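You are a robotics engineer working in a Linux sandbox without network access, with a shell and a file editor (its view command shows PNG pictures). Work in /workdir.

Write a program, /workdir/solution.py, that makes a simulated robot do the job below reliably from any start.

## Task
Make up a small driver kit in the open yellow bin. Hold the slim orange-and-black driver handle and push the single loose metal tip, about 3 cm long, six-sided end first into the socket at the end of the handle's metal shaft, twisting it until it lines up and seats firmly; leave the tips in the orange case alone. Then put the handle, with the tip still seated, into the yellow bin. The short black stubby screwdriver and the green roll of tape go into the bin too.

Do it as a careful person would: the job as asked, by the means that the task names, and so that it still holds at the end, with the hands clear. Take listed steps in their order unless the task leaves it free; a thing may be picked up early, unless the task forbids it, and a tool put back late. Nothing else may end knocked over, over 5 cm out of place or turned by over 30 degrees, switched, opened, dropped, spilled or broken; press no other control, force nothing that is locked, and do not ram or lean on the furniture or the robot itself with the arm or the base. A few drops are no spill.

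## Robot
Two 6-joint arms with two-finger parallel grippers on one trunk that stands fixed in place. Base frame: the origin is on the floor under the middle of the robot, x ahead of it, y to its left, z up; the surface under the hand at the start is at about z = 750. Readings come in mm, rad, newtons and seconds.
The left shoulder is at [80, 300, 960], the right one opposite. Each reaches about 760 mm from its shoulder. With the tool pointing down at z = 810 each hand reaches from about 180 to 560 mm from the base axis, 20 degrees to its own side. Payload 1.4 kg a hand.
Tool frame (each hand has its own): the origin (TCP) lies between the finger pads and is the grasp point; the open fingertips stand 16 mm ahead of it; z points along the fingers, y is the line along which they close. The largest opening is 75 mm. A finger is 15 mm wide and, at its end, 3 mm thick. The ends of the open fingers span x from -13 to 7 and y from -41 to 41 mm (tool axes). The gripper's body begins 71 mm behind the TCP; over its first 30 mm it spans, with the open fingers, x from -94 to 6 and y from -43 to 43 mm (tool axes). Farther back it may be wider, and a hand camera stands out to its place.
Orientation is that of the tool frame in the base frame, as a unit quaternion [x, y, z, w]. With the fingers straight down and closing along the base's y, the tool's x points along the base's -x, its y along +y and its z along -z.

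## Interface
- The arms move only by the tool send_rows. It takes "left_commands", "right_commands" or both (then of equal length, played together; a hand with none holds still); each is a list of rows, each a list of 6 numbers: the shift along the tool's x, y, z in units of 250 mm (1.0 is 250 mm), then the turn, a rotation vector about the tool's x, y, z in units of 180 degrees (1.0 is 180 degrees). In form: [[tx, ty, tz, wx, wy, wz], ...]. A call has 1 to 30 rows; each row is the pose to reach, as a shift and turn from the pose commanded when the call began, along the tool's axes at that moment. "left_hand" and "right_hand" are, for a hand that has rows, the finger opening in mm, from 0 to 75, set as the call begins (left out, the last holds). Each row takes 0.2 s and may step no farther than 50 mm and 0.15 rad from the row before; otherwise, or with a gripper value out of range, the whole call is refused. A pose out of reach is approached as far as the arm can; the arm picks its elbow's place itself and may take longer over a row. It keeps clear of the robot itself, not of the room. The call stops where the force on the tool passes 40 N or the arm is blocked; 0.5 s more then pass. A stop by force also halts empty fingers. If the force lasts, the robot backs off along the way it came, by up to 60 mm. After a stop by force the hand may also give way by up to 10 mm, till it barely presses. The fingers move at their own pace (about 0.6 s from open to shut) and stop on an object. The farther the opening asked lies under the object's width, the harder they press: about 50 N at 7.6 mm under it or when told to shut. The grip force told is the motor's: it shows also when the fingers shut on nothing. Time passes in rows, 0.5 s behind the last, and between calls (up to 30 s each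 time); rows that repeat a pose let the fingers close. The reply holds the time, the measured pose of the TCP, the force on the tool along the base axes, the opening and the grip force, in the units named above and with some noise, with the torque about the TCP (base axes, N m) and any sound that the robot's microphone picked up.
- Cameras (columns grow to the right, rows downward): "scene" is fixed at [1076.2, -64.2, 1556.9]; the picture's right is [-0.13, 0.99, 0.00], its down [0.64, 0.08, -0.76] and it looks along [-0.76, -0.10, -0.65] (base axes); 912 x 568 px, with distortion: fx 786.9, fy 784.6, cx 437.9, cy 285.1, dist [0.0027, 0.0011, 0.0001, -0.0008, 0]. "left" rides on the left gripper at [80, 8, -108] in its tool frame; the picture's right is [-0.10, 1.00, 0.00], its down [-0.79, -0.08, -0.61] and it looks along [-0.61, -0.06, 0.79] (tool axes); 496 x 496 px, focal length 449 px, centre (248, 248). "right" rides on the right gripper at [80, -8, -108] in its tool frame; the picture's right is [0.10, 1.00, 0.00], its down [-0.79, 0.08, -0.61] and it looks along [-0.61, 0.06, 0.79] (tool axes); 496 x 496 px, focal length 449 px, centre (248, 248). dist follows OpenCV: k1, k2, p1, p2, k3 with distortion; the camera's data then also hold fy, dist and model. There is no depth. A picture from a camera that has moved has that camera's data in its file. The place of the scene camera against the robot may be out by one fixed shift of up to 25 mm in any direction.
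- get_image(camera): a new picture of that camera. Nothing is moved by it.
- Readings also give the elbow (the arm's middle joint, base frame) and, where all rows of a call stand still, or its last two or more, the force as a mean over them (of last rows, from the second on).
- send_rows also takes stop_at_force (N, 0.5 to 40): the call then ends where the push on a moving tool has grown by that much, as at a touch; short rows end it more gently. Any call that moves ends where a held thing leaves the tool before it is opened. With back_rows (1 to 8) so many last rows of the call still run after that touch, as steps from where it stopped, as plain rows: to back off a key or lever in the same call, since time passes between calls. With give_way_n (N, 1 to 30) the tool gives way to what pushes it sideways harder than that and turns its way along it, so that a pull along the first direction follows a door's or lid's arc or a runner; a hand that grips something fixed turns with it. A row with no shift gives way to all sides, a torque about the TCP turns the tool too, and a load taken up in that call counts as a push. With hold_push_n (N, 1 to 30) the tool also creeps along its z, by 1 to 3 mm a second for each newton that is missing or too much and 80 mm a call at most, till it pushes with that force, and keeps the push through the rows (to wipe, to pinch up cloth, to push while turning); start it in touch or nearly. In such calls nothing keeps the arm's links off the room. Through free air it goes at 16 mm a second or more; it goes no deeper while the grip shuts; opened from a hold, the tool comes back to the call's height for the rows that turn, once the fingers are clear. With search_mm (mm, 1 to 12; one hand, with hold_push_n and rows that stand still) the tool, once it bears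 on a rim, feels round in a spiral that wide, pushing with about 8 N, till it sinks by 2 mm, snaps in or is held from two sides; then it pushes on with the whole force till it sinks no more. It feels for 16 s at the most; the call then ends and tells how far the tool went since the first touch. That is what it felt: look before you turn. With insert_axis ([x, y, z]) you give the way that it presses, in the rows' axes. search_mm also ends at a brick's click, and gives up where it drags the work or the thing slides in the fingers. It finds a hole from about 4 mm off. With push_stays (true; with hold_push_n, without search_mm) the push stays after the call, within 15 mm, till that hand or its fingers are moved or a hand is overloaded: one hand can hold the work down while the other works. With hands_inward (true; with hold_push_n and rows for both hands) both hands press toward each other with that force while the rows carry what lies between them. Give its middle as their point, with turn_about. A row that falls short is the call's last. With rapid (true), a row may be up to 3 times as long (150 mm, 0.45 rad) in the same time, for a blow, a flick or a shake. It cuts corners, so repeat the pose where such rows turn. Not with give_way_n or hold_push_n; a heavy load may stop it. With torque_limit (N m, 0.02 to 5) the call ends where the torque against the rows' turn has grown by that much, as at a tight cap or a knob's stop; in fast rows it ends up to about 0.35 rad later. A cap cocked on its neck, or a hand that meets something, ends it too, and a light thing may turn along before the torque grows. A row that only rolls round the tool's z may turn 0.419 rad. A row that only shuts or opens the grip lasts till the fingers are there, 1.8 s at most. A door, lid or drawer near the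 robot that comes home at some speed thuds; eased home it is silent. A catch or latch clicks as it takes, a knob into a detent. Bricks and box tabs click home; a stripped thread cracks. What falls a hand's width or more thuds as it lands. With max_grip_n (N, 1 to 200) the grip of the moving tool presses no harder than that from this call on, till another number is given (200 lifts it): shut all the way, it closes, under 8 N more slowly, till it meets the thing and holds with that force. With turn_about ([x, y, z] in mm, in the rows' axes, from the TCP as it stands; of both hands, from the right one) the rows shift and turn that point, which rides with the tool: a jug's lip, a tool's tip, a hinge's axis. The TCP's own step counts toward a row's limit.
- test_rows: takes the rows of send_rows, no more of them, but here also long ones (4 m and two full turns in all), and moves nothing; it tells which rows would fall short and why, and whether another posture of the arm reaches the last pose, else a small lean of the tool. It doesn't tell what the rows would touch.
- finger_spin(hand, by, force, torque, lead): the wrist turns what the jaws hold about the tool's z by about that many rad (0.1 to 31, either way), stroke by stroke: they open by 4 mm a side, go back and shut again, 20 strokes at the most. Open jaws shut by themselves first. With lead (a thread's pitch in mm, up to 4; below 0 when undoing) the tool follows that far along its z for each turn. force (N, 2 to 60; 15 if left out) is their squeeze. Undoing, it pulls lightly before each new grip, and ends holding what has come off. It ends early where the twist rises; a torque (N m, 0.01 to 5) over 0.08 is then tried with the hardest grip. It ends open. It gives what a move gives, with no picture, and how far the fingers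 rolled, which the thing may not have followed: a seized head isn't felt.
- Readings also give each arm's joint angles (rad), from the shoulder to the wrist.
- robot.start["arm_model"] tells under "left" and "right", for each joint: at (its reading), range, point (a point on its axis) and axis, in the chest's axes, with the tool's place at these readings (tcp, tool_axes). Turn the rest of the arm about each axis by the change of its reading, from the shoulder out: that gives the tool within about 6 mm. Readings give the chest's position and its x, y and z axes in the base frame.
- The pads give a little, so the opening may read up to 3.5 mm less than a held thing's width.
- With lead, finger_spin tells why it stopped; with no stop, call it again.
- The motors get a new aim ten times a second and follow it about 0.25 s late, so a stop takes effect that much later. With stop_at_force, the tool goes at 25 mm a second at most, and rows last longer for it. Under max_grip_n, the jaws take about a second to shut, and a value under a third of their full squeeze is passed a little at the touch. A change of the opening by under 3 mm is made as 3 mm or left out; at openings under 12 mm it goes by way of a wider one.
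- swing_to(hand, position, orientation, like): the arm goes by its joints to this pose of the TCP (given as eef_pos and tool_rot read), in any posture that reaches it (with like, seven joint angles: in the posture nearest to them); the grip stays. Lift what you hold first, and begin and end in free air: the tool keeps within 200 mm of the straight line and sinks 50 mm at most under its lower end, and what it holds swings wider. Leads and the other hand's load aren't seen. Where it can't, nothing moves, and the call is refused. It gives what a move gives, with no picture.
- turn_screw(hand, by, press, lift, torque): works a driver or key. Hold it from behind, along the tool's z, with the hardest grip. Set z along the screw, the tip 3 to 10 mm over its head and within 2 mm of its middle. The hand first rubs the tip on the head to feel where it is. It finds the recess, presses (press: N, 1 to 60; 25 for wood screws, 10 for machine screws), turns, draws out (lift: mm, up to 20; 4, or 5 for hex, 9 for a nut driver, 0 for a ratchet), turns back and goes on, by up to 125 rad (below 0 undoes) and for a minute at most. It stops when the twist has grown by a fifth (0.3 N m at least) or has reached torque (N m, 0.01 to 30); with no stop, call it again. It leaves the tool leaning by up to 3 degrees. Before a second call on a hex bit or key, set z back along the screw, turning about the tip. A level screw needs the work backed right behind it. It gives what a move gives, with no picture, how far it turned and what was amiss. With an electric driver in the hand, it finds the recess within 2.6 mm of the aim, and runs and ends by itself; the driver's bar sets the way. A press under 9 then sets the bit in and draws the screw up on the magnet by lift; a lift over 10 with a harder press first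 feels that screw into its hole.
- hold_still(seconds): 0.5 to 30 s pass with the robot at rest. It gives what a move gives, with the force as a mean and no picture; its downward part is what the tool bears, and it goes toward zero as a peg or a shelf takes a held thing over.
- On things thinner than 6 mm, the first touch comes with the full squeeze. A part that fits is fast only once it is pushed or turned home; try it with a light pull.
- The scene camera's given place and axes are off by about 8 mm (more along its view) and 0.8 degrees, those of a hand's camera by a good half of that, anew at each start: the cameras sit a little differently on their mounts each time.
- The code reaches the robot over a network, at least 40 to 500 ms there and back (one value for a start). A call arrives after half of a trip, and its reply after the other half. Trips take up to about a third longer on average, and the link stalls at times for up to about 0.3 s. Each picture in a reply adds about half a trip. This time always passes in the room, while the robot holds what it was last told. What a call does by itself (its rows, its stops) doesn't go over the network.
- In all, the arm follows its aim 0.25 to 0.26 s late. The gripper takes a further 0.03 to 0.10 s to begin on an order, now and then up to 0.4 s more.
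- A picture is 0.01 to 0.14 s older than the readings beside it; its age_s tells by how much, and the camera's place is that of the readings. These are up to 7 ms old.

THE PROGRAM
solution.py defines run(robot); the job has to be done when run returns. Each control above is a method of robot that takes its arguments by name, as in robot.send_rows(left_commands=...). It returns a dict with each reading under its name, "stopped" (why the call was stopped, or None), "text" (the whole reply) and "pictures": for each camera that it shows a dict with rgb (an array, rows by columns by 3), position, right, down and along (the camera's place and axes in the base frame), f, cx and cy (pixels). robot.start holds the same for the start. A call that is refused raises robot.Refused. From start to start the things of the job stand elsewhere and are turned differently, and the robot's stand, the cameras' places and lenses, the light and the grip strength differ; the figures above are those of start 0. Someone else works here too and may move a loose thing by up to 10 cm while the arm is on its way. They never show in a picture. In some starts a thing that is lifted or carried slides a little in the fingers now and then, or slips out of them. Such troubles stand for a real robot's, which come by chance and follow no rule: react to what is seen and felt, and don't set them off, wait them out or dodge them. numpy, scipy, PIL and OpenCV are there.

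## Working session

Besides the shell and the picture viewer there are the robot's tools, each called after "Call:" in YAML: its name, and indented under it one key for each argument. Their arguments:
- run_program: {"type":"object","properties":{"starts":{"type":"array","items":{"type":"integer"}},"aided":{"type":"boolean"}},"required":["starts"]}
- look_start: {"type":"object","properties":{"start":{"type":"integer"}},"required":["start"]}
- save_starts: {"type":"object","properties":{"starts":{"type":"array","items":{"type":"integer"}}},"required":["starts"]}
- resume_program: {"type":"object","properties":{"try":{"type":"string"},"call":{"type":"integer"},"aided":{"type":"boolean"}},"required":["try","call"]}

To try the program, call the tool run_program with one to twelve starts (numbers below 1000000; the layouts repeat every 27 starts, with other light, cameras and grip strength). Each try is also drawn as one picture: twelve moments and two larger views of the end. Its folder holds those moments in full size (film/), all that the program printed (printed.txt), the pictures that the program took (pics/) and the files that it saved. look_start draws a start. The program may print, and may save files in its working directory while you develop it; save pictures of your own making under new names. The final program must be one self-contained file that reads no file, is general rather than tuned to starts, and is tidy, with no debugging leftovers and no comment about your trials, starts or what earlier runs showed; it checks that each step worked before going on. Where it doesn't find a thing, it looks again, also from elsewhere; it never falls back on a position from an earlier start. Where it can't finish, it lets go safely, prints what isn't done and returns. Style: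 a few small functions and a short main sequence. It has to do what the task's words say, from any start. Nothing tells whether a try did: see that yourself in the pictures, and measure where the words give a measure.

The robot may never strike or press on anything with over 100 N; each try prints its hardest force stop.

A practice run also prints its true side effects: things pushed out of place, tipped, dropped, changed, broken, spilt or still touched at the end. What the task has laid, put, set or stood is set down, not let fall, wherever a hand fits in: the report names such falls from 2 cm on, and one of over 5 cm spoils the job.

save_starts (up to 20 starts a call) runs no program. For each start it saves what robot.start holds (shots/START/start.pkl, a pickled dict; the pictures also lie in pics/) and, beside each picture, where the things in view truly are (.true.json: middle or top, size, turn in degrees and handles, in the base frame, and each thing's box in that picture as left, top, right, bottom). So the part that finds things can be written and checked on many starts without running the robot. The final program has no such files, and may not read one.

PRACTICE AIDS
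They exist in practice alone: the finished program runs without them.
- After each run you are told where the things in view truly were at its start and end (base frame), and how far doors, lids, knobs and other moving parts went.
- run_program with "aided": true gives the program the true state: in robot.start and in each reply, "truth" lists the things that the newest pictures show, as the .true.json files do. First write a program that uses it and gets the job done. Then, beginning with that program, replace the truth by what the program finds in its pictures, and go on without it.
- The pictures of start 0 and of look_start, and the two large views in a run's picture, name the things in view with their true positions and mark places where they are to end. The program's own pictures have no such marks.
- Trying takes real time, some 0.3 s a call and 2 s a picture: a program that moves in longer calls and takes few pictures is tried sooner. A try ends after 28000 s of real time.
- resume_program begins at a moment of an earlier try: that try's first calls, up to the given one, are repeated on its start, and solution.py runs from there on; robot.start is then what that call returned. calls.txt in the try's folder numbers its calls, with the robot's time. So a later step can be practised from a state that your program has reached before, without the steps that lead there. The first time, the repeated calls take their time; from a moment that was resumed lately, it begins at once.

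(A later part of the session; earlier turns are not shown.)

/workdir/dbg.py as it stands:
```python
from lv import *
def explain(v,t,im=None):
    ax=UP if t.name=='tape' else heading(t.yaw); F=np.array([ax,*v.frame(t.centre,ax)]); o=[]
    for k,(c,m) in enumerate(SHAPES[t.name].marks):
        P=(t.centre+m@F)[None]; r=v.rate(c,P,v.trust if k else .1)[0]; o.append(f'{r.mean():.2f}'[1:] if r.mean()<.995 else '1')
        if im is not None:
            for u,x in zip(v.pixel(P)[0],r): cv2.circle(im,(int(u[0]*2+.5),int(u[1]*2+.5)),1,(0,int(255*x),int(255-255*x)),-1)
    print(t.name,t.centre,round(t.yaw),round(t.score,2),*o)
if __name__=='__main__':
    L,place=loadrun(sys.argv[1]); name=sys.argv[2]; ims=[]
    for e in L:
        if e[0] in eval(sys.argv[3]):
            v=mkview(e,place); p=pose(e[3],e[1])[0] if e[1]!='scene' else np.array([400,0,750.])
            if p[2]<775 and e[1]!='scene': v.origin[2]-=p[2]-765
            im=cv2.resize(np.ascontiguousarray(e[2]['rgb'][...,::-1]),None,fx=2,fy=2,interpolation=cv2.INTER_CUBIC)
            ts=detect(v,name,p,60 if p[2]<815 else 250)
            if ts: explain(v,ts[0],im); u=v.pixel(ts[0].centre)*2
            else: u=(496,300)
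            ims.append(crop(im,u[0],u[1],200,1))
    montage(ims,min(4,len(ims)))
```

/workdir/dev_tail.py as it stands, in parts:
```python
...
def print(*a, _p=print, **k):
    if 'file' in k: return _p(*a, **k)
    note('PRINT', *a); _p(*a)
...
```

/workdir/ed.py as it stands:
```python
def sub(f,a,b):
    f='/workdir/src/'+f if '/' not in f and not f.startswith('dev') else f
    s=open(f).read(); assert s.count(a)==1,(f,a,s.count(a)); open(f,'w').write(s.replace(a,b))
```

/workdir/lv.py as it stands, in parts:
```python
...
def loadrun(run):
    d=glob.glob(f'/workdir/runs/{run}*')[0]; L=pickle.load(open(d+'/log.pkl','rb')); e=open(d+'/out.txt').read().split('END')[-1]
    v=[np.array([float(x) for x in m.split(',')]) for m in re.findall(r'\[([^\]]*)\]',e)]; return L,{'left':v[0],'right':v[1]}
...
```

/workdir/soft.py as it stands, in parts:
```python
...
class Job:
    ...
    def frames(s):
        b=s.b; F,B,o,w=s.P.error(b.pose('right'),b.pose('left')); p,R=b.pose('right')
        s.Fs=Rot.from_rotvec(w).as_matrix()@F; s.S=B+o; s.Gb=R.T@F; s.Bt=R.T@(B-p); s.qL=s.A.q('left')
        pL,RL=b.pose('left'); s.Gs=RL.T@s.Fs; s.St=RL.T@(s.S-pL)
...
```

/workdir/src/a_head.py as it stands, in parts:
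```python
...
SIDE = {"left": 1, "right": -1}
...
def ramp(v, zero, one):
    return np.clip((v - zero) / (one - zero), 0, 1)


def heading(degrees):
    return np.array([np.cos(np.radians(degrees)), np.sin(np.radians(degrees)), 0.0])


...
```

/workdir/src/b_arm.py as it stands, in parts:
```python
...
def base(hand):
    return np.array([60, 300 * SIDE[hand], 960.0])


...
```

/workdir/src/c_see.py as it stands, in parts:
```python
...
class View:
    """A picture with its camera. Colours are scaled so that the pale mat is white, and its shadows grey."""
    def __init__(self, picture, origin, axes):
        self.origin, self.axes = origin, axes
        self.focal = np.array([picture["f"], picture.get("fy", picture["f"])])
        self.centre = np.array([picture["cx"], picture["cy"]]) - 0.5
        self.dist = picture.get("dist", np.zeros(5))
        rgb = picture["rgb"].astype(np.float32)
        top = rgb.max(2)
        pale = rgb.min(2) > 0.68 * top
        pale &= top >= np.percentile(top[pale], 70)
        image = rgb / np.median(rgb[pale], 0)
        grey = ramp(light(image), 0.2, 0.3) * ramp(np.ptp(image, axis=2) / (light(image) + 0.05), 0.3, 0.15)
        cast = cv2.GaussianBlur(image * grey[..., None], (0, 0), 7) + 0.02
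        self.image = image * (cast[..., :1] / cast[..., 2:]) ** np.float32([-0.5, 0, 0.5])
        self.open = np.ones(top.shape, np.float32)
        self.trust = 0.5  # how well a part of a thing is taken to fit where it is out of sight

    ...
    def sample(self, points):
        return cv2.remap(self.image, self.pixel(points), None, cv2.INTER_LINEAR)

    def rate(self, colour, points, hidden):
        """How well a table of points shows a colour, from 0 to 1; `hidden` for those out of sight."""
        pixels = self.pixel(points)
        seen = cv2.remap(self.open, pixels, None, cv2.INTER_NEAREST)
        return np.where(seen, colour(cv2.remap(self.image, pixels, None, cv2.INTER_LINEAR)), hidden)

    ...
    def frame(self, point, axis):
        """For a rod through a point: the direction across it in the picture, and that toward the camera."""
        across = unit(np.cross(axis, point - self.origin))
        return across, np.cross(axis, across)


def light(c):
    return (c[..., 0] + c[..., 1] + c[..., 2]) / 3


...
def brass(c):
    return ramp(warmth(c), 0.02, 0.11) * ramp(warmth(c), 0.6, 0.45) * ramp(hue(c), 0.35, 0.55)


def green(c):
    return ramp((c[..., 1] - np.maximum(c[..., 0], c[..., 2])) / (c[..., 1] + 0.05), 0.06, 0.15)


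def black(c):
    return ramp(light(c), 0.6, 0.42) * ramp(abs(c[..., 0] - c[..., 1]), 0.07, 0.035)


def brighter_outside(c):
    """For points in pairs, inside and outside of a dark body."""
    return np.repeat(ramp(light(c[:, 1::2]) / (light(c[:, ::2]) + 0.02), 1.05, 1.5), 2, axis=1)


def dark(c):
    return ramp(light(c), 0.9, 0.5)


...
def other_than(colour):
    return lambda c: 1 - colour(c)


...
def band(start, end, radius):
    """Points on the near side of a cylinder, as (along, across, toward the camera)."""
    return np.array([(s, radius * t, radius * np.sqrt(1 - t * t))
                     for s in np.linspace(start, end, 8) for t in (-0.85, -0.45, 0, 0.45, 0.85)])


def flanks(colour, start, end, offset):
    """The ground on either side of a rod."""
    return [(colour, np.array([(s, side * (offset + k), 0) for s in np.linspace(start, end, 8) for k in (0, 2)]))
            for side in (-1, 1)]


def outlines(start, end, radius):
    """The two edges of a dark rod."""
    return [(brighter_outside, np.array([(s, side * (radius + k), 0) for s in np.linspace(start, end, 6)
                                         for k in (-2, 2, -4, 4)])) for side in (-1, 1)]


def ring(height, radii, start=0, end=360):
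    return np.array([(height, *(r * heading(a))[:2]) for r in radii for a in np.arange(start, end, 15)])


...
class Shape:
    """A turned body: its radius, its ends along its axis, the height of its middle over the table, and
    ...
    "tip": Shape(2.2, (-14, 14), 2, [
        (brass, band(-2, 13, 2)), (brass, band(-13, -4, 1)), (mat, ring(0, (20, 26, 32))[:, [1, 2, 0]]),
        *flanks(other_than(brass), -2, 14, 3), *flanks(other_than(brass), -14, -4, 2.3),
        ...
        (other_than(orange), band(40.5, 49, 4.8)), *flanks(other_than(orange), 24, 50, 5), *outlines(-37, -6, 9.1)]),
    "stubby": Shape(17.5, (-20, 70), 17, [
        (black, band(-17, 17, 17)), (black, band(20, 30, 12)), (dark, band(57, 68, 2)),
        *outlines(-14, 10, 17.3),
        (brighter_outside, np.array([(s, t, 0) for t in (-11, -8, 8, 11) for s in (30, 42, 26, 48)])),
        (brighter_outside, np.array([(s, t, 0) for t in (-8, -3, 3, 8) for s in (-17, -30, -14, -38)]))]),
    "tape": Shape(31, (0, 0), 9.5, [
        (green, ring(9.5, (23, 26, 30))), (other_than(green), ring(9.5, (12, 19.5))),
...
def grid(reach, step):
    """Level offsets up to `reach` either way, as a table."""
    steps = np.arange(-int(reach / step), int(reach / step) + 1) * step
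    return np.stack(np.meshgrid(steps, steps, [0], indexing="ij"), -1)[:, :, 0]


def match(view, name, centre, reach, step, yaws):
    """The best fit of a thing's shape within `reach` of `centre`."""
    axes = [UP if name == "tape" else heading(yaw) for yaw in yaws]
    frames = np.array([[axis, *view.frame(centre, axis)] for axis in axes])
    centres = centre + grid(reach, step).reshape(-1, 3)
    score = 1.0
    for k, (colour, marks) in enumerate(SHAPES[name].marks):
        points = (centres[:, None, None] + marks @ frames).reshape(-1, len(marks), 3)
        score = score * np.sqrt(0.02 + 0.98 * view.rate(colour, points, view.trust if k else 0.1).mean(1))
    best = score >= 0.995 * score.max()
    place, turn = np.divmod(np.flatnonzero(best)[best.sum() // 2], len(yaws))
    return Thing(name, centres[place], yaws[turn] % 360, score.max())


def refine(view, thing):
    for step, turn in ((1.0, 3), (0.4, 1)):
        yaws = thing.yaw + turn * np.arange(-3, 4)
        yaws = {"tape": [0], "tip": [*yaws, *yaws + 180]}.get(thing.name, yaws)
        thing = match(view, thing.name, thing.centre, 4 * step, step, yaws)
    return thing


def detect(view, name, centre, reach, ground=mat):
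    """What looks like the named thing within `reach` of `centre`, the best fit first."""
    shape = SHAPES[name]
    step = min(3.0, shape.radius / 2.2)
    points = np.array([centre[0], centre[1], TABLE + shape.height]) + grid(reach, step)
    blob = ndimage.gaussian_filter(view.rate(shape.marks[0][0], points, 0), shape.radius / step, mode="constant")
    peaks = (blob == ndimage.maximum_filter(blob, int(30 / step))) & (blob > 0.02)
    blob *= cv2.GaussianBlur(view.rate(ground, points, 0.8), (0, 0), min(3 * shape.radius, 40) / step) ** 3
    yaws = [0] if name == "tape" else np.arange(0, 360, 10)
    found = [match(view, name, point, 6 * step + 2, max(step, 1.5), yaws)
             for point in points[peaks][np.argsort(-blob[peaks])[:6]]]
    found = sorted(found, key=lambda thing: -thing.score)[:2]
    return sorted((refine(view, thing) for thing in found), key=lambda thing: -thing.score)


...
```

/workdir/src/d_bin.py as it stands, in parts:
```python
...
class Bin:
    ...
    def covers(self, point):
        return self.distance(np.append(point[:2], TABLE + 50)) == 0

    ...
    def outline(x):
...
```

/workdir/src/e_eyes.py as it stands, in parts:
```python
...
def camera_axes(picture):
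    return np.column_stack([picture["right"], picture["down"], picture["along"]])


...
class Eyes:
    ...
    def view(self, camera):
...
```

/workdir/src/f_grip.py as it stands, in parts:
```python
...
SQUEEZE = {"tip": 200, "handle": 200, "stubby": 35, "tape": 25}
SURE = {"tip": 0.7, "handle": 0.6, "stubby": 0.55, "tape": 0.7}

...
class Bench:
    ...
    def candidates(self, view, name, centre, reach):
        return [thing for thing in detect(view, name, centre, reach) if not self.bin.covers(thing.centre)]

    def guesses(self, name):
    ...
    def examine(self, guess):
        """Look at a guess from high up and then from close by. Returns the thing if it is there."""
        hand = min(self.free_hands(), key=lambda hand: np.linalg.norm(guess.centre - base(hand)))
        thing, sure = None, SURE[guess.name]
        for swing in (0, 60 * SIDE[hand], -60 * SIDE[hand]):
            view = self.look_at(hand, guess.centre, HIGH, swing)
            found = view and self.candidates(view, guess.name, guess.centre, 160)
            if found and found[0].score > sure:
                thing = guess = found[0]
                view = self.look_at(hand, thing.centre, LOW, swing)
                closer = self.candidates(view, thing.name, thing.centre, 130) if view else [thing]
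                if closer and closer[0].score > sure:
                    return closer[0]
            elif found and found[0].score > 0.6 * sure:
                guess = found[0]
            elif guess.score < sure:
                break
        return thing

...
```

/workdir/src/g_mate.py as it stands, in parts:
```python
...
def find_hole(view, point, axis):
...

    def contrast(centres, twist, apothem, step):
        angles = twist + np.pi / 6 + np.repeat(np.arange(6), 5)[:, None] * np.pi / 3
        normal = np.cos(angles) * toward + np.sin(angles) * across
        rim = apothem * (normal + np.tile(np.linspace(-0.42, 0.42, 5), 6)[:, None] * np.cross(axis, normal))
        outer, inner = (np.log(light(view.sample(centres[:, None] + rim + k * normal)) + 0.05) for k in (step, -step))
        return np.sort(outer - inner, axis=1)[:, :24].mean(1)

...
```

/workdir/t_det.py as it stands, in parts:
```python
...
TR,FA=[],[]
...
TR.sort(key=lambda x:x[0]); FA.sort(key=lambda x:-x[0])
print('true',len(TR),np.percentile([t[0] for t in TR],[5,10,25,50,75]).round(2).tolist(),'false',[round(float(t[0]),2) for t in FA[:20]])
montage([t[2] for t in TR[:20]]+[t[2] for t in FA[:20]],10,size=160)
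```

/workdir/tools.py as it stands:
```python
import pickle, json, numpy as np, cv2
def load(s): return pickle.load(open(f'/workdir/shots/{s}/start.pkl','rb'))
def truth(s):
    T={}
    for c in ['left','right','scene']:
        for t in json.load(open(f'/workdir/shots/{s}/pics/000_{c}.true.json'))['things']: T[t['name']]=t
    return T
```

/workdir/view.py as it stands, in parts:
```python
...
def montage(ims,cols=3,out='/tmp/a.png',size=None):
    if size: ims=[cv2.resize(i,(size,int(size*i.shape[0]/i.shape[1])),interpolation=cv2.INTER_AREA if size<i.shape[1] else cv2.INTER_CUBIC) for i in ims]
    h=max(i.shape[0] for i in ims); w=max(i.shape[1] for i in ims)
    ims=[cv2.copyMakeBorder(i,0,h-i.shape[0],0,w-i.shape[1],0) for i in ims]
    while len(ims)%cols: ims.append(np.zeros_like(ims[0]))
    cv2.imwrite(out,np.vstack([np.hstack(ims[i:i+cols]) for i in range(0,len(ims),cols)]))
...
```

View /tmp/a.png

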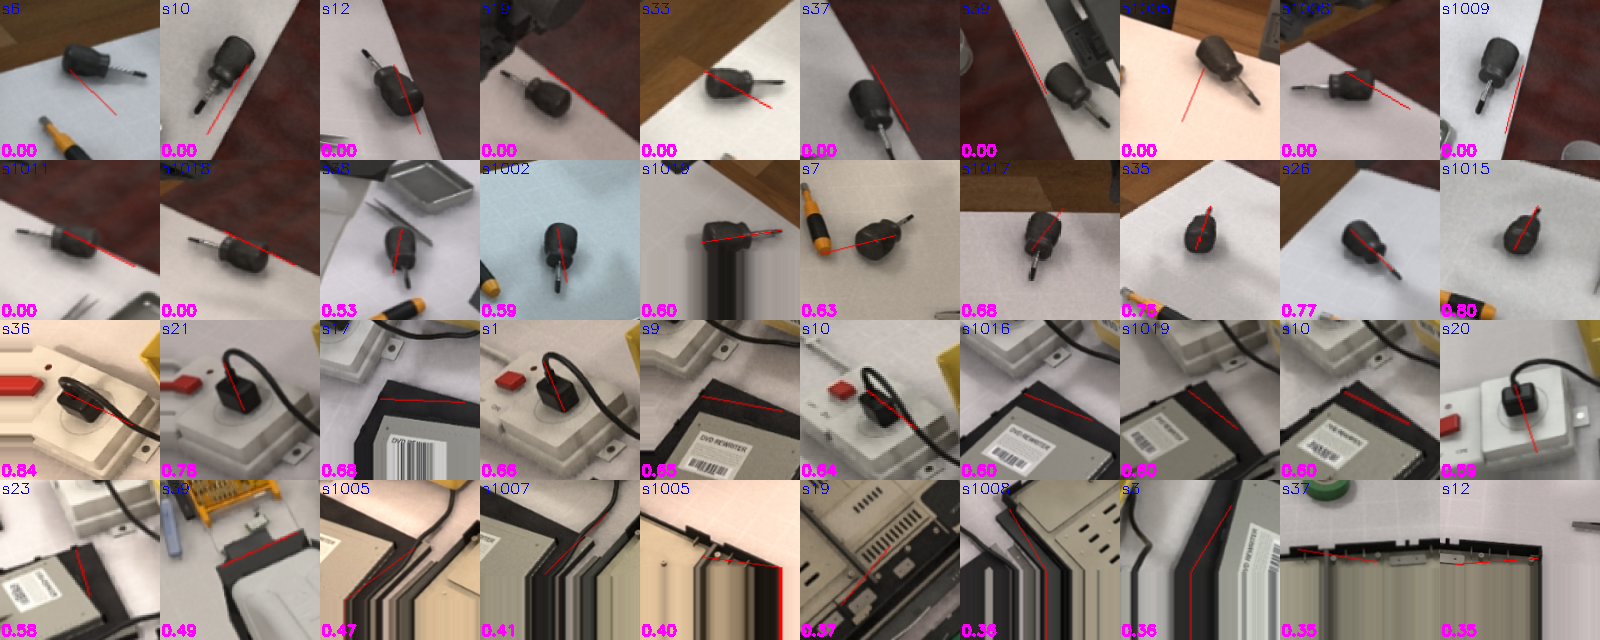

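```bash
cd /workdir; cat > /tmp/e.py <<'E'
from ed import sub
sub('c_see.py','''        *outlines(-14, 10, 17.3),
''','''        (other_than(black), band(38, 52, 1.5)), *flanks(other_than(black), 52, 70, 6), (other_than(black), band(75, 82, 5)),
        *flanks(other_than(black), -20, 40, 30), *outlines(-14, 10, 17.3),
''')
sub('c_see.py','''    blob = ndimage.gaussian_filter(view.rate(shape.marks[0][0], points, 0), shape.radius / step, mode="constant")
    peaks = (blob == ndimage.maximum_filter(blob, int(30 / step))) & (blob > 0.02)
    blob *= cv2.GaussianBlur(view.rate(ground, points, 0.8), (0, 0), min(3 * shape.radius, 40) / step) ** 3
    yaws = [0] if name == "tape" else np.arange(0, 360, 10)
    found = [match(view, name, point, 6 * step + 2, max(step, 1.5), yaws)
             for point in points[peaks][np.argsort(-blob[peaks])[:6]]]
    found = sorted(found, key=lambda thing: -thing.score)[:2]
    return sorted((refine(view, thing) for thing in found), key=lambda thing: -thing.score)
''','''    colour, around = view.rate(shape.marks[0][0], points, 0), max(2.3 * shape.radius, 10) / step
    blob = blurred(colour, shape.radius / step)
    peaks = (blob == ndimage.maximum_filter(blob, int(30 / step))) & (blob > 0.02)
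    blob = np.maximum(blob - 1.6 * blurred(colour, around), blob / 20) * blurred(view.rate(ground, points, 0.8), around) ** 2
    yaws = np.arange(0, 1 if name == "tape" else 360, 5)
    found = [match(view, name, point, 6 * step + 2, max(step, 1.5), yaws[::3])
             for point in points[peaks][np.argsort(-blob[peaks])[:7]]]
    found = [match(view, name, thing.centre, 3 * step + 2, max(0.7 * step, 1), yaws) for thing in best_first(found)[:3]]
    return best_first(refine(view, thing) for thing in best_first(found)[:2])
''')
sub('c_see.py','''def match(view''','''def blurred(table, sigma):
    return cv2.GaussianBlur(table.astype(np.float32), (0, 0), sigma, borderType=cv2.BORDER_CONSTANT)


def best_first(things):
    return sorted(things, key=lambda thing: -thing.score)


def match(view''')
E
python /tmp/e.py 2>/dev/null || PYTHONPATH=$PYTHONPATH:. python /tmp/e.py; (python t_det.py stubby h; cp /tmp/a.png /tmp/b.png) & time python t_det.py stubby s; cp /tmp/a.png /tmp/c.png; wait
```

```text
true 60 [0.0, 0.27, 0.46, 0.65, 0.78] false [0.56, 0.52, 0.48, 0.38, 0.35, 0.32, 0.32, 0.29, 0.28, 0.28, 0.28, 0.27, 0.27, 0.26, 0.25, 0.24, 0.23, 0.23, 0.22, 0.21]
true 92 [0.0, 0.32, 0.46, 0.61, 0.75] false [0.65, 0.59, 0.51, 0.51, 0.47, 0.45, 0.43, 0.42, 0.42, 0.41, 0.38, 0.36, 0.36, 0.35, 0.34, 0.31, 0.31, 0.3, 0.3, 0.29]
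real	4m5.518s
user	3m57.080s
sys	0m5.726s
```

View /tmp/c.png

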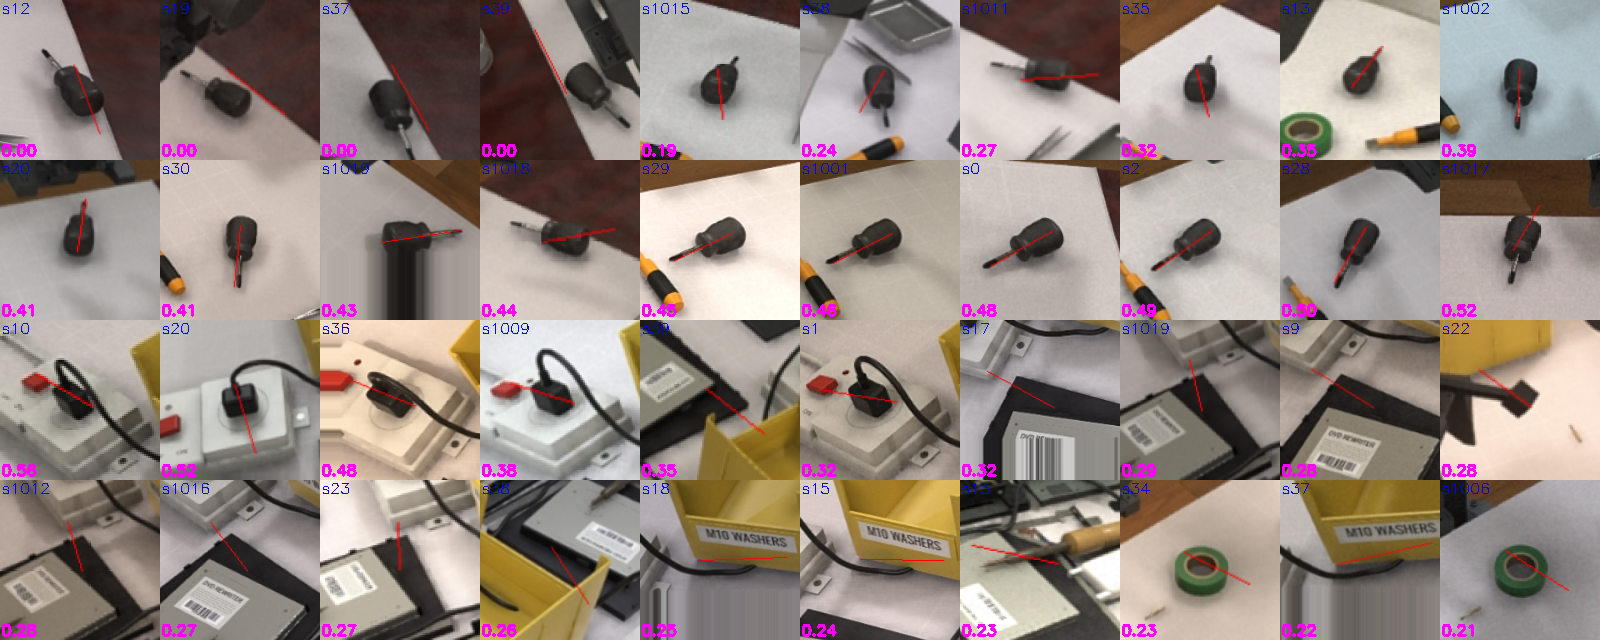

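View /tmp/b.png

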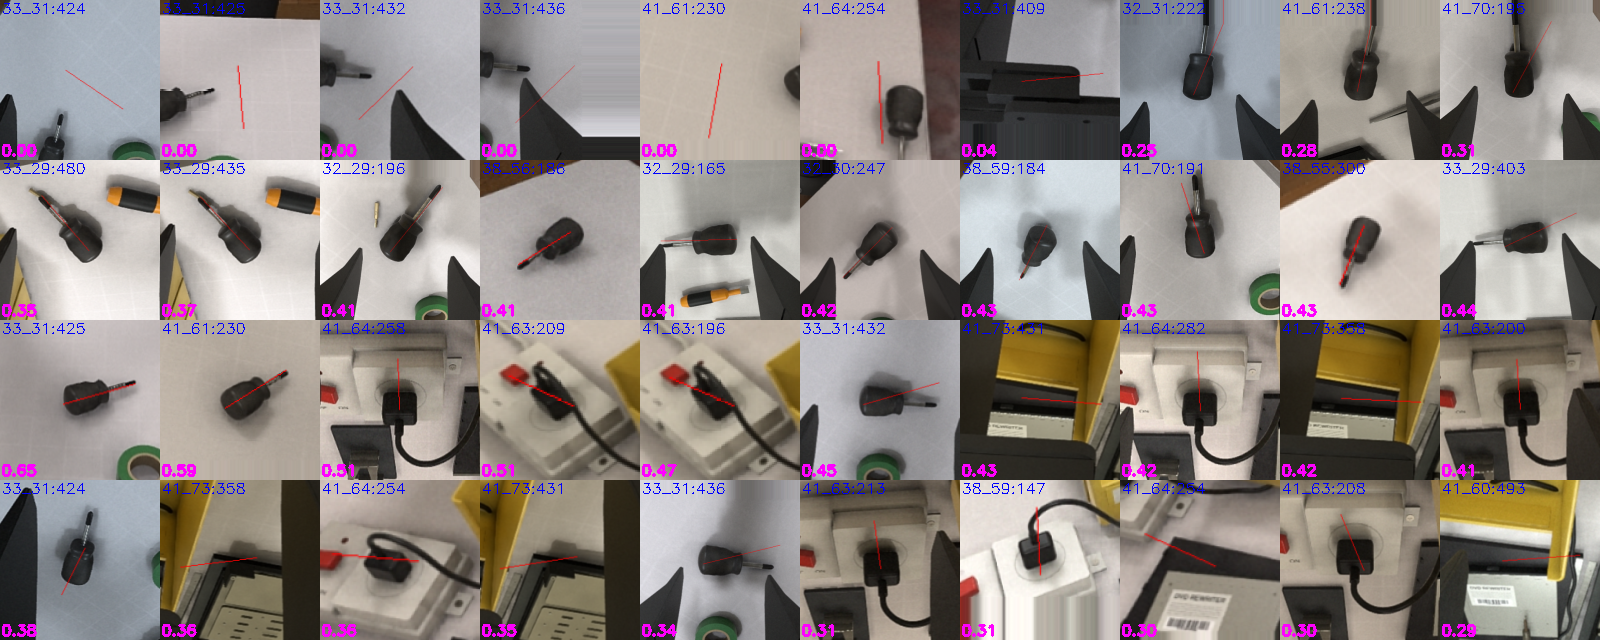

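```bash
cd /workdir; cat > /tmp/t.py <<'E'
from dbg import *
from tools import load,truth
np.set_printoptions(precision=2)
for s,dy in ((12,1),(19,1),(37,1),(39,1),(1011,1),(10,1),(1009,1)):
    p=load(s)['pictures']['scene']; v=View(p,p['position'],camera_axes(p)); t=truth(s)['stubby screwdriver']; c=np.array(t['centre'])-25*heading(t['yaw'])
    P=c*[1,1,0]+[0,0,760]+grid(120,3); im=v.sample(P); L=light(im); rg=(im[...,0]-im[...,1])/(L+.1); d=np.linalg.norm(grid(120,3),axis=-1)
    far=(L<.45)&(d>60); near=(L<.45)&(d<22)
    print(s,'far L',np.percentile(L[far],[10,50,90]),'rg',np.percentile(rg[far],[10,50,90]),'| near L',np.percentile(L[near],[10,50,90]),'rg',np.percentile(rg[near],[10,50,90]))
L,place=loadrun('041_start70'); ims=[]
for e in L:
    if e[1]!='geo' and 190<=e[0]<=240 and e[1]!='scene': ims.append(np.ascontiguousarray(e[2]['rgb'][...,::-1]))
montage(ims[:8],4,size=400)
E
PYTHONPATH=$PYTHONPATH:. python /tmp/t.py
```

```text
12 far L [0.21 0.28 0.34] rg [0.03 0.15 0.33] | near L [0.18 0.26 0.3 ] rg [-0.01  0.01  0.04]
19 far L [0.18 0.25 0.29] rg [-0.01  0.13  0.33] | near L [0.22 0.31 0.36] rg [0.01 0.07 0.13]
37 far L [0.21 0.26 0.33] rg [0.07 0.17 0.33] | near L [0.24 0.29 0.31] rg [-0.02  0.1   0.17]
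39 far L [0.18 0.23 0.4 ] rg [-0.01  0.33  0.54] | near L [0.18 0.21 0.3 ] rg [0.   0.32 0.42]
1011 far L [0.2  0.24 0.3 ] rg [0.04 0.33 0.44] | near L [0.14 0.2  0.3 ] rg [-0.01  0.02  0.04]
10 far L [0.   0.24 0.29] rg [0.   0.26 0.41] | near L [0.16 0.23 0.34] rg [-0.01  0.03  0.33]
1009 far L [0.   0.21 0.25] rg [0.   0.34 0.48] | near L [0.17 0.22 0.28] rg [0.01 0.33 0.46]
```

View /tmp/a.png

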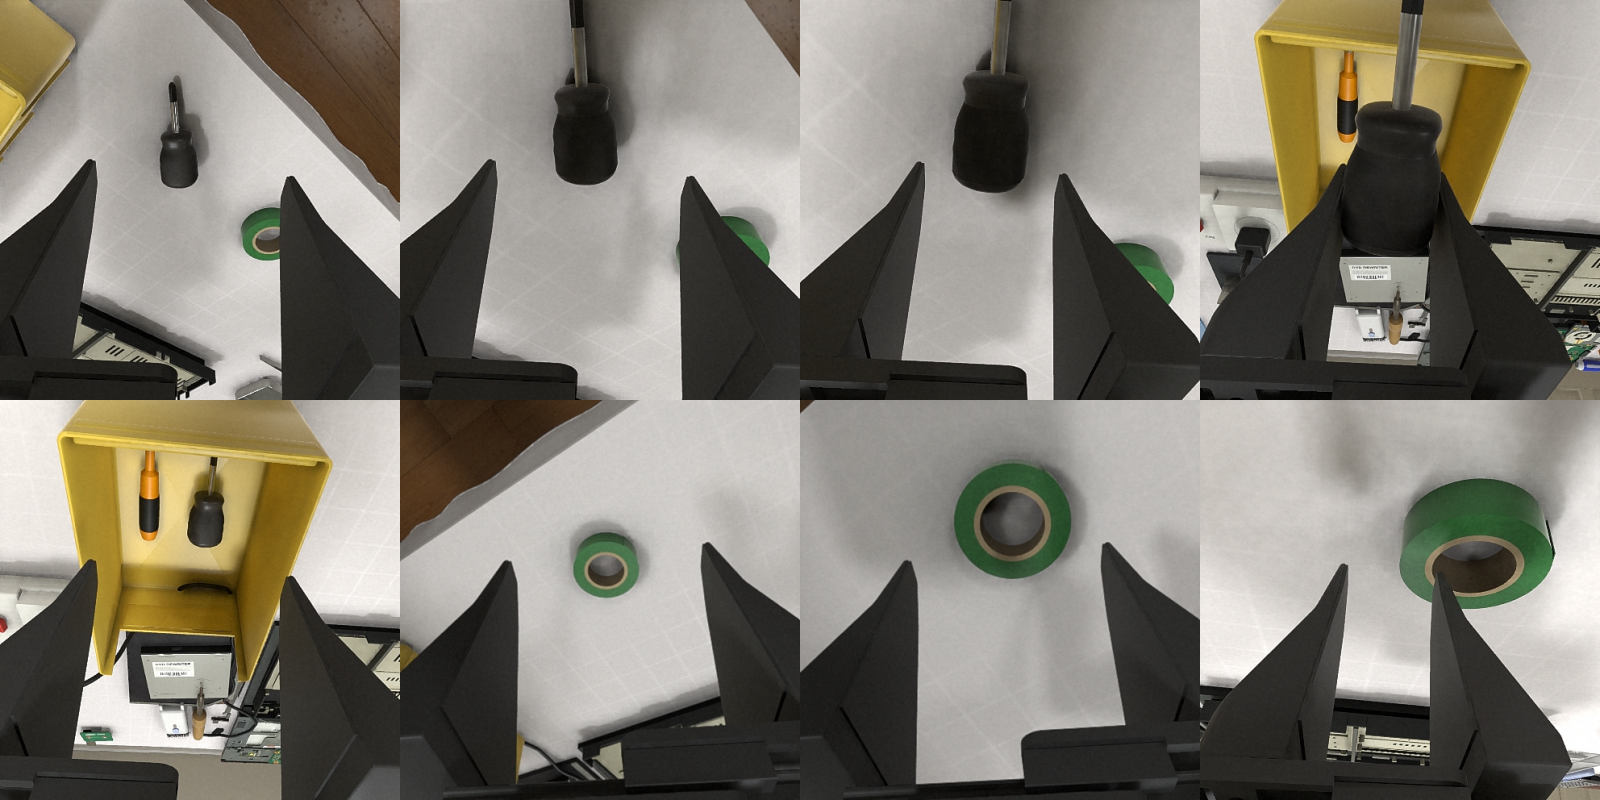

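```bash
cd /workdir; cat > /tmp/e.py <<'E'
from ed import sub
import re
s=open('src/c_see.py').read()
a=s.index('    "stubby": Shape('); b=s.index('    "tape": Shape(')
s=s[:a]+'''    "stubby": Shape(17.5, (-20, 70), 17, [
        (black, band(-15, 15, 16)), (black, band(20, 29, 11)), *outlines(-13, 10, 17),
        rim(-19, 15, range(-60, 61, 20)), rim(31, 12, (-75, -55, -35, 35, 55, 75)), *outlines(44, 68, 2, 0),
        (contrast, np.array([(s, t, 0) for t in (-1, 0, 1) for s in (63, 77, 66, 83)]))]),
'''+s[b:]
a=s.index('def outlines('); b=s.index('def ring(')
s=s[:a]+'''def outlines(start, end, radius, depth=1):
    """The two edges of a dark rod."""
    return [(contrast, np.array([(s, side * t, 0) for s in np.linspace(start, end, 6) for k in (2.5, 4.5)
                                 for t in (depth * (radius - k), radius + k)])) for side in (-1, 1)]


def rim(end, radius, degrees):
    """The outline of a dark rod's flat end; a fourth coordinate runs across the rod toward that outline."""
    out = np.sign(end)
    return contrast, np.array([(end + out * k, (radius + k) * np.sin(a), 0, out * (radius + k) * np.cos(a))
                               for a in np.radians(degrees) for k in (-2.5, 2.5, -4.5, 4.5)])


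'''+s[b:]
open('src/c_see.py','w').write(s)
sub('c_see.py','''ramp(abs(c[..., 0] - c[..., 1]), 0.07, 0.035)''','''ramp(abs(c[..., 0] - c[..., 1]) / (light(c) + 0.1), 0.16, 0.08)''')
sub('c_see.py','''def brighter_outside(c):
    """For points in pairs, inside and outside of a dark body."""
    return np.repeat(ramp(light(c[:, 1::2]) / (light(c[:, ::2]) + 0.02), 1.05, 1.5), 2, axis=1)


def dark(c):
    return ramp(light(c), 0.9, 0.5)
''','''def contrast(c):
    """For points in pairs, inside and outside of a black body."""
    inside, outside = c[:, ::2], c[:, 1::2]
    brighter = ramp(light(outside) / (light(inside) + 0.02), 1.05, 1.5)
    return np.repeat(np.maximum(brighter, black(inside) - black(outside)), 2, axis=1)
''')
sub('c_see.py','''    centres = centre + grid(reach, step).reshape(-1, 3)
''','''    frames = np.concatenate([frames, frames[:, 2:] * np.sign(frames[:, :1] @ (centre - view.origin))[..., None]], 1)
    centres = centre + grid(reach, step).reshape(-1, 3)
''')
sub('c_see.py','marks @ frames)','marks @ frames[:, :marks.shape[1]])')
sub('c_see.py','3 * step + 2, max(0.7','4 * step + 2, max(0.7')
sub('g_mate.py','def contrast(','def clearness(')
s=open('src/g_mate.py').read().replace('contrast(centres','clearness(centres'); open('src/g_mate.py','w').write(s)
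s=open('dbg.py').read().replace("F=np.array([ax,*v.frame(t.centre,ax)]); o=[]","F=np.array([ax,*v.frame(t.centre,ax)]); F=np.r_[F,F[2:]*np.sign(ax@(t.centre-v.origin))]; o=[]").replace("m@F)","m@F[:m.shape[1]])"); open('dbg.py','w').write(s)
s=open('t_det.py').read().replace(",10,size=160)",",10,size=160); import shutil; shutil.copy('/tmp/a.png',f'/tmp/{mode}.png')"); open('t_det.py','w').write(s)
E
PYTHONPATH=$PYTHONPATH:. python /tmp/e.py; grep -n 'dark' src/*.py | head; (python t_det.py stubby h) & time python t_det.py stubby s;  wait
```

```text
src/c_see.py:123:    """The two edges of a dark rod."""
src/c_see.py:129:    """The outline of a dark rod's flat end; a fourth coordinate runs across the rod toward that outline."""
src/e_eyes.py:8:    """The pixels of the two open fingertips, which stand dark before a brighter ground."""
true 60 [0.0, 0.67, 0.83, 0.95, 0.99] false [0.73, 0.71, 0.67, 0.66, 0.57, 0.42, 0.41, 0.34, 0.33, 0.33, 0.32, 0.31, 0.3, 0.29, 0.28, 0.28, 0.27, 0.27, 0.26, 0.26]
true 92 [0.0, 0.58, 0.74, 0.95, 0.99] false [1.0, 0.98, 0.98, 0.77, 0.71, 0.67, 0.64, 0.55, 0.54, 0.51, 0.51, 0.5, 0.49, 0.48, 0.48, 0.47, 0.47, 0.46, 0.45, 0.45]
real	4m9.665s
user	3m54.495s
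sys	0m10.552s
```

View /tmp/s.png

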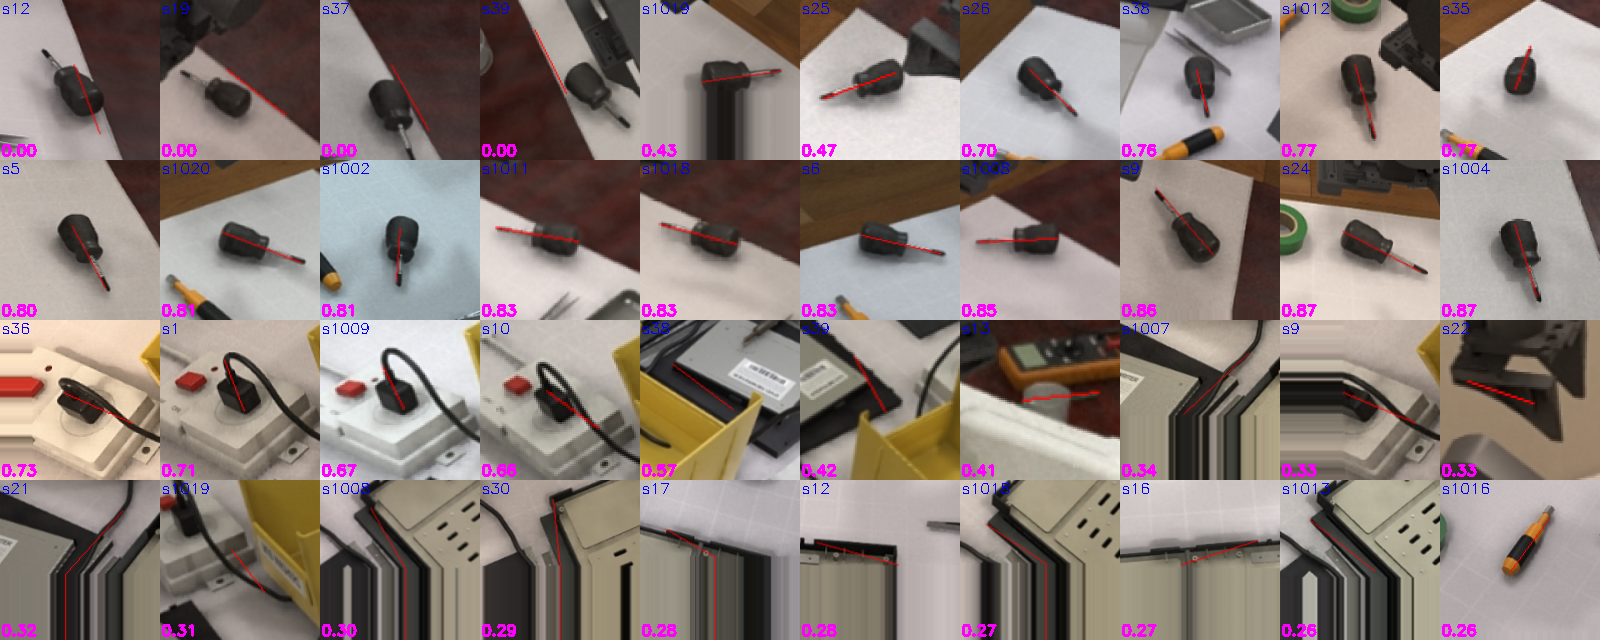

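View /tmp/h.png

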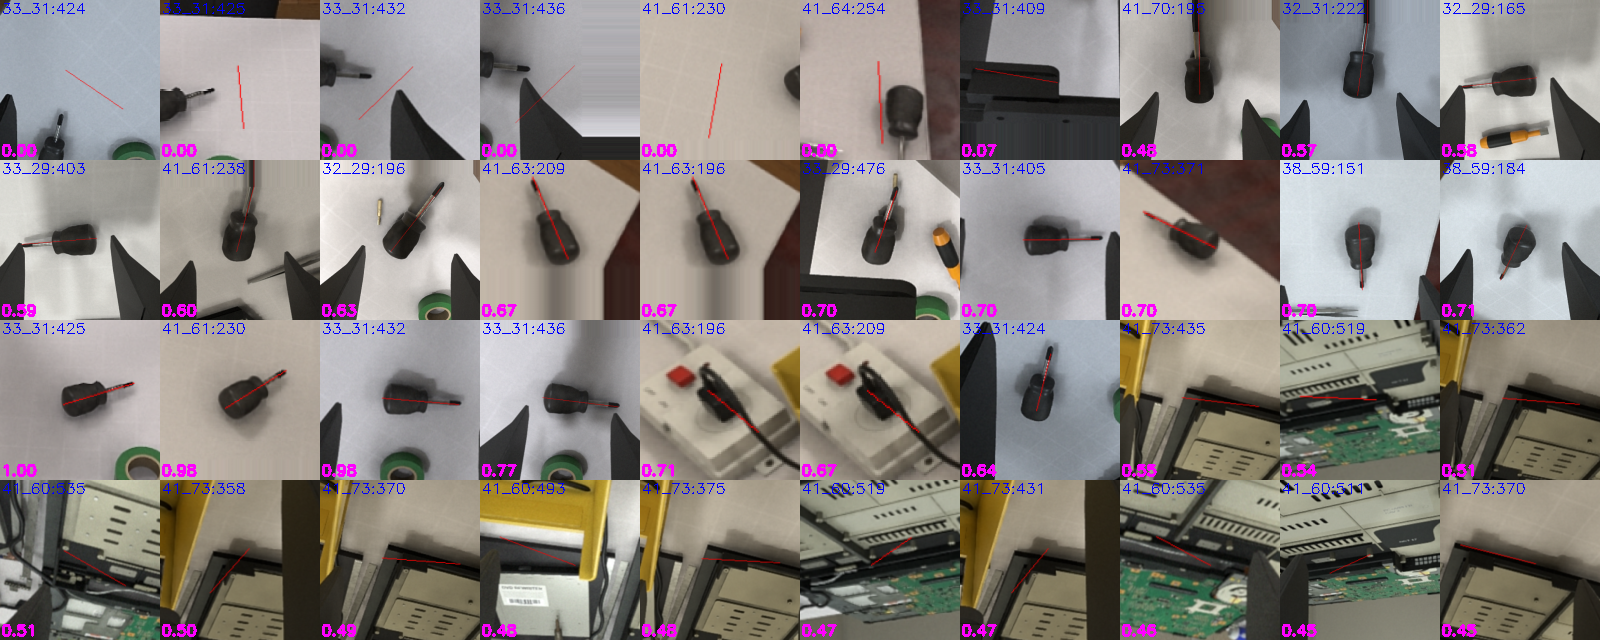

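```bash
cd /workdir; cat > /tmp/e.py <<'E'
from ed import sub
sub('c_see.py','''        cast = cv2''','''        grey *= ramp(abs(image @ np.float32([1, -2, 1])) / (light(image) + 0.05), 0.14, 0.07)
        cast = cv2''')
sub('f_grip.py','''        return [thing for thing in detect(view, name, centre, reach) if not self.bin.covers(thing.centre)]''','''        return [thing for thing in detect(view, name, centre, reach) if not self.bin.covers(thing.centre)
                and min(np.linalg.norm(thing.centre - base(hand)) for hand in SIDE) < 670]''')
sub('f_grip.py','''                closer = self.candidates(view, thing.name, thing.centre, 130) if view else [thing]
                if closer and closer[0].score > sure:
                    return closer[0]
''','''                if not view:
                    break
                view.trust = 0.75
                closer = self.candidates(view, thing.name, thing.centre, 130)
                if closer and closer[0].score > sure:
                    return closer[0]
''')
sub('f_grip.py','"stubby": 0.55','"stubby": 0.62')
s=open('t_det.py').read().replace("f'/tmp/{mode}.png'","f'/tmp/{name}{mode}.png'").replace("print('true'","print(name,mode,'true'").replace("TR[:20]]+[t[2] for t in FA[:20]]","TR[:10]]+[t[2] for t in FA[:10]]").replace("FA[:20]","FA[:12]"); open('t_det.py','w').write(s)
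E
PYTHONPATH=$PYTHONPATH:. python /tmp/e.py; (python t_det.py stubby s; python t_det.py tape s; python t_det.py tape h ) & (python t_det.py handle s; python t_det.py tip s);  wait
```

```text
handle s true 60 [0.69, 0.72, 0.77, 0.82, 0.87] false [0.4, 0.4, 0.37, 0.35, 0.33, 0.29, 0.29, 0.26, 0.25, 0.25, 0.22, 0.22]
stubby s true 60 [0.49, 0.73, 0.83, 0.95, 0.99] false [0.73, 0.71, 0.67, 0.66, 0.57, 0.42, 0.41, 0.34, 0.33, 0.33, 0.32, 0.31]
tape s true 60 [0.88, 0.93, 0.97, 0.99, 1.0] false [0.5, 0.42, 0.42, 0.41, 0.41, 0.41, 0.4, 0.4, 0.39, 0.39, 0.39, 0.38]
tape h true 100 [0.0, 0.0, 0.0, 0.93, 1.0] false [1.0, 1.0, 1.0, 1.0, 1.0, 1.0, 1.0, 1.0, 0.99, 0.99, 0.96, 0.96]
tip s true 60 [0.0, 0.0, 0.53, 0.67, 0.75] false [0.68, 0.67, 0.67, 0.67, 0.65, 0.65, 0.64, 0.64, 0.64, 0.63, 0.62, 0.61]
```

```bash
cd /workdir; python -c "
import cv2,numpy as np
cv2.imwrite('/tmp/a.png',np.vstack([cv2.imread(f'/tmp/{n}.png') for n in ('stubbys','tips','tapeh')]))"
```

```text
(no output)
```

View /tmp/a.png

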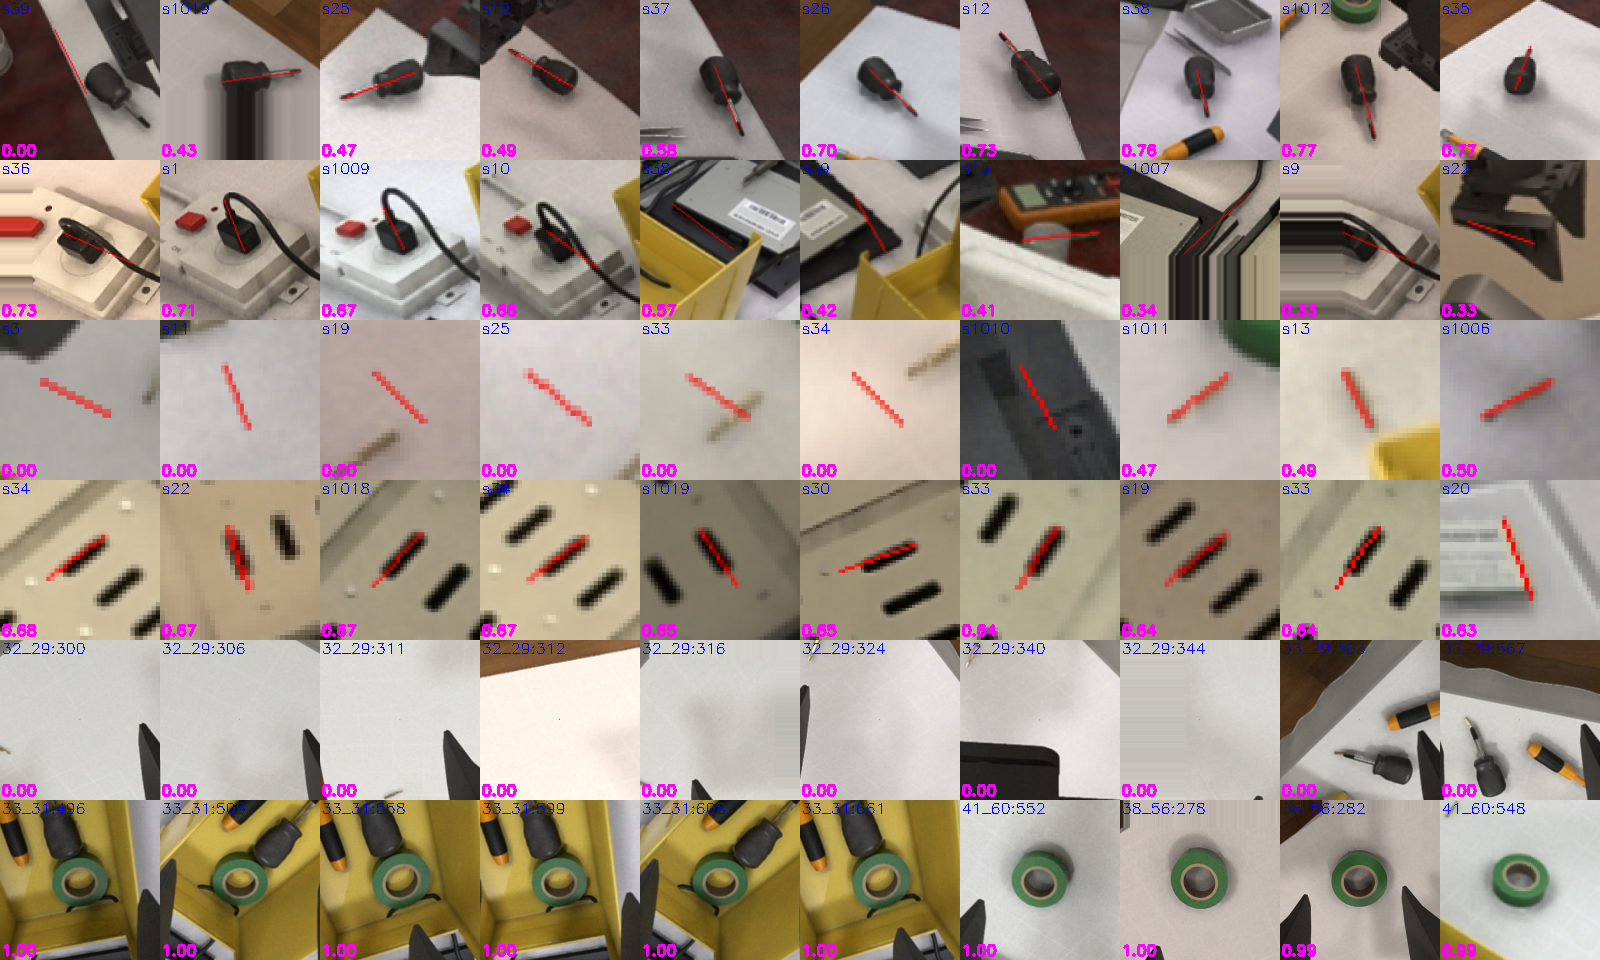

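```bash
cd /workdir; cat > /tmp/e.py <<'E'
from ed import sub
sub('c_see.py','''def green(c):''','''def bright_brass(c):
    return brass(c) * ramp(light(c), 0.25, 0.45)


def green(c):''')
sub('c_see.py','''        (brass, band(-2, 13, 2)), (brass, band(-13''','''        (bright_brass, band(-2, 13, 2)), (brass, band(-13''')
E
PYTHONPATH=$PYTHONPATH:. python /tmp/e.py; (FROM=38 python t_det.py tip h; FROM=38 python t_det.py handle h ) & (python t_det.py tip s);  wait;  python -c "
import cv2,numpy as np
cv2.imwrite('/tmp/a.png',np.vstack([cv2.imread(f'/tmp/{n}.png') for n in ('tips','tiph','handleh')]))"
```

```text
tip h true 40 [0.44, 0.49, 0.7, 0.84, 0.9] false [0.47, 0.42, 0.41, 0.4, 0.4, 0.39, 0.38, 0.38, 0.37, 0.37, 0.36, 0.35]
tip s true 60 [0.48, 0.5, 0.56, 0.67, 0.74] false [0.63, 0.5, 0.49, 0.48, 0.47, 0.46, 0.45, 0.44, 0.44, 0.44, 0.43, 0.43]
handle h true 60 [0.76, 0.81, 0.87, 0.93, 0.95] false [0.22, 0.19, 0.18, 0.17, 0.16, 0.13, 0.07]
```

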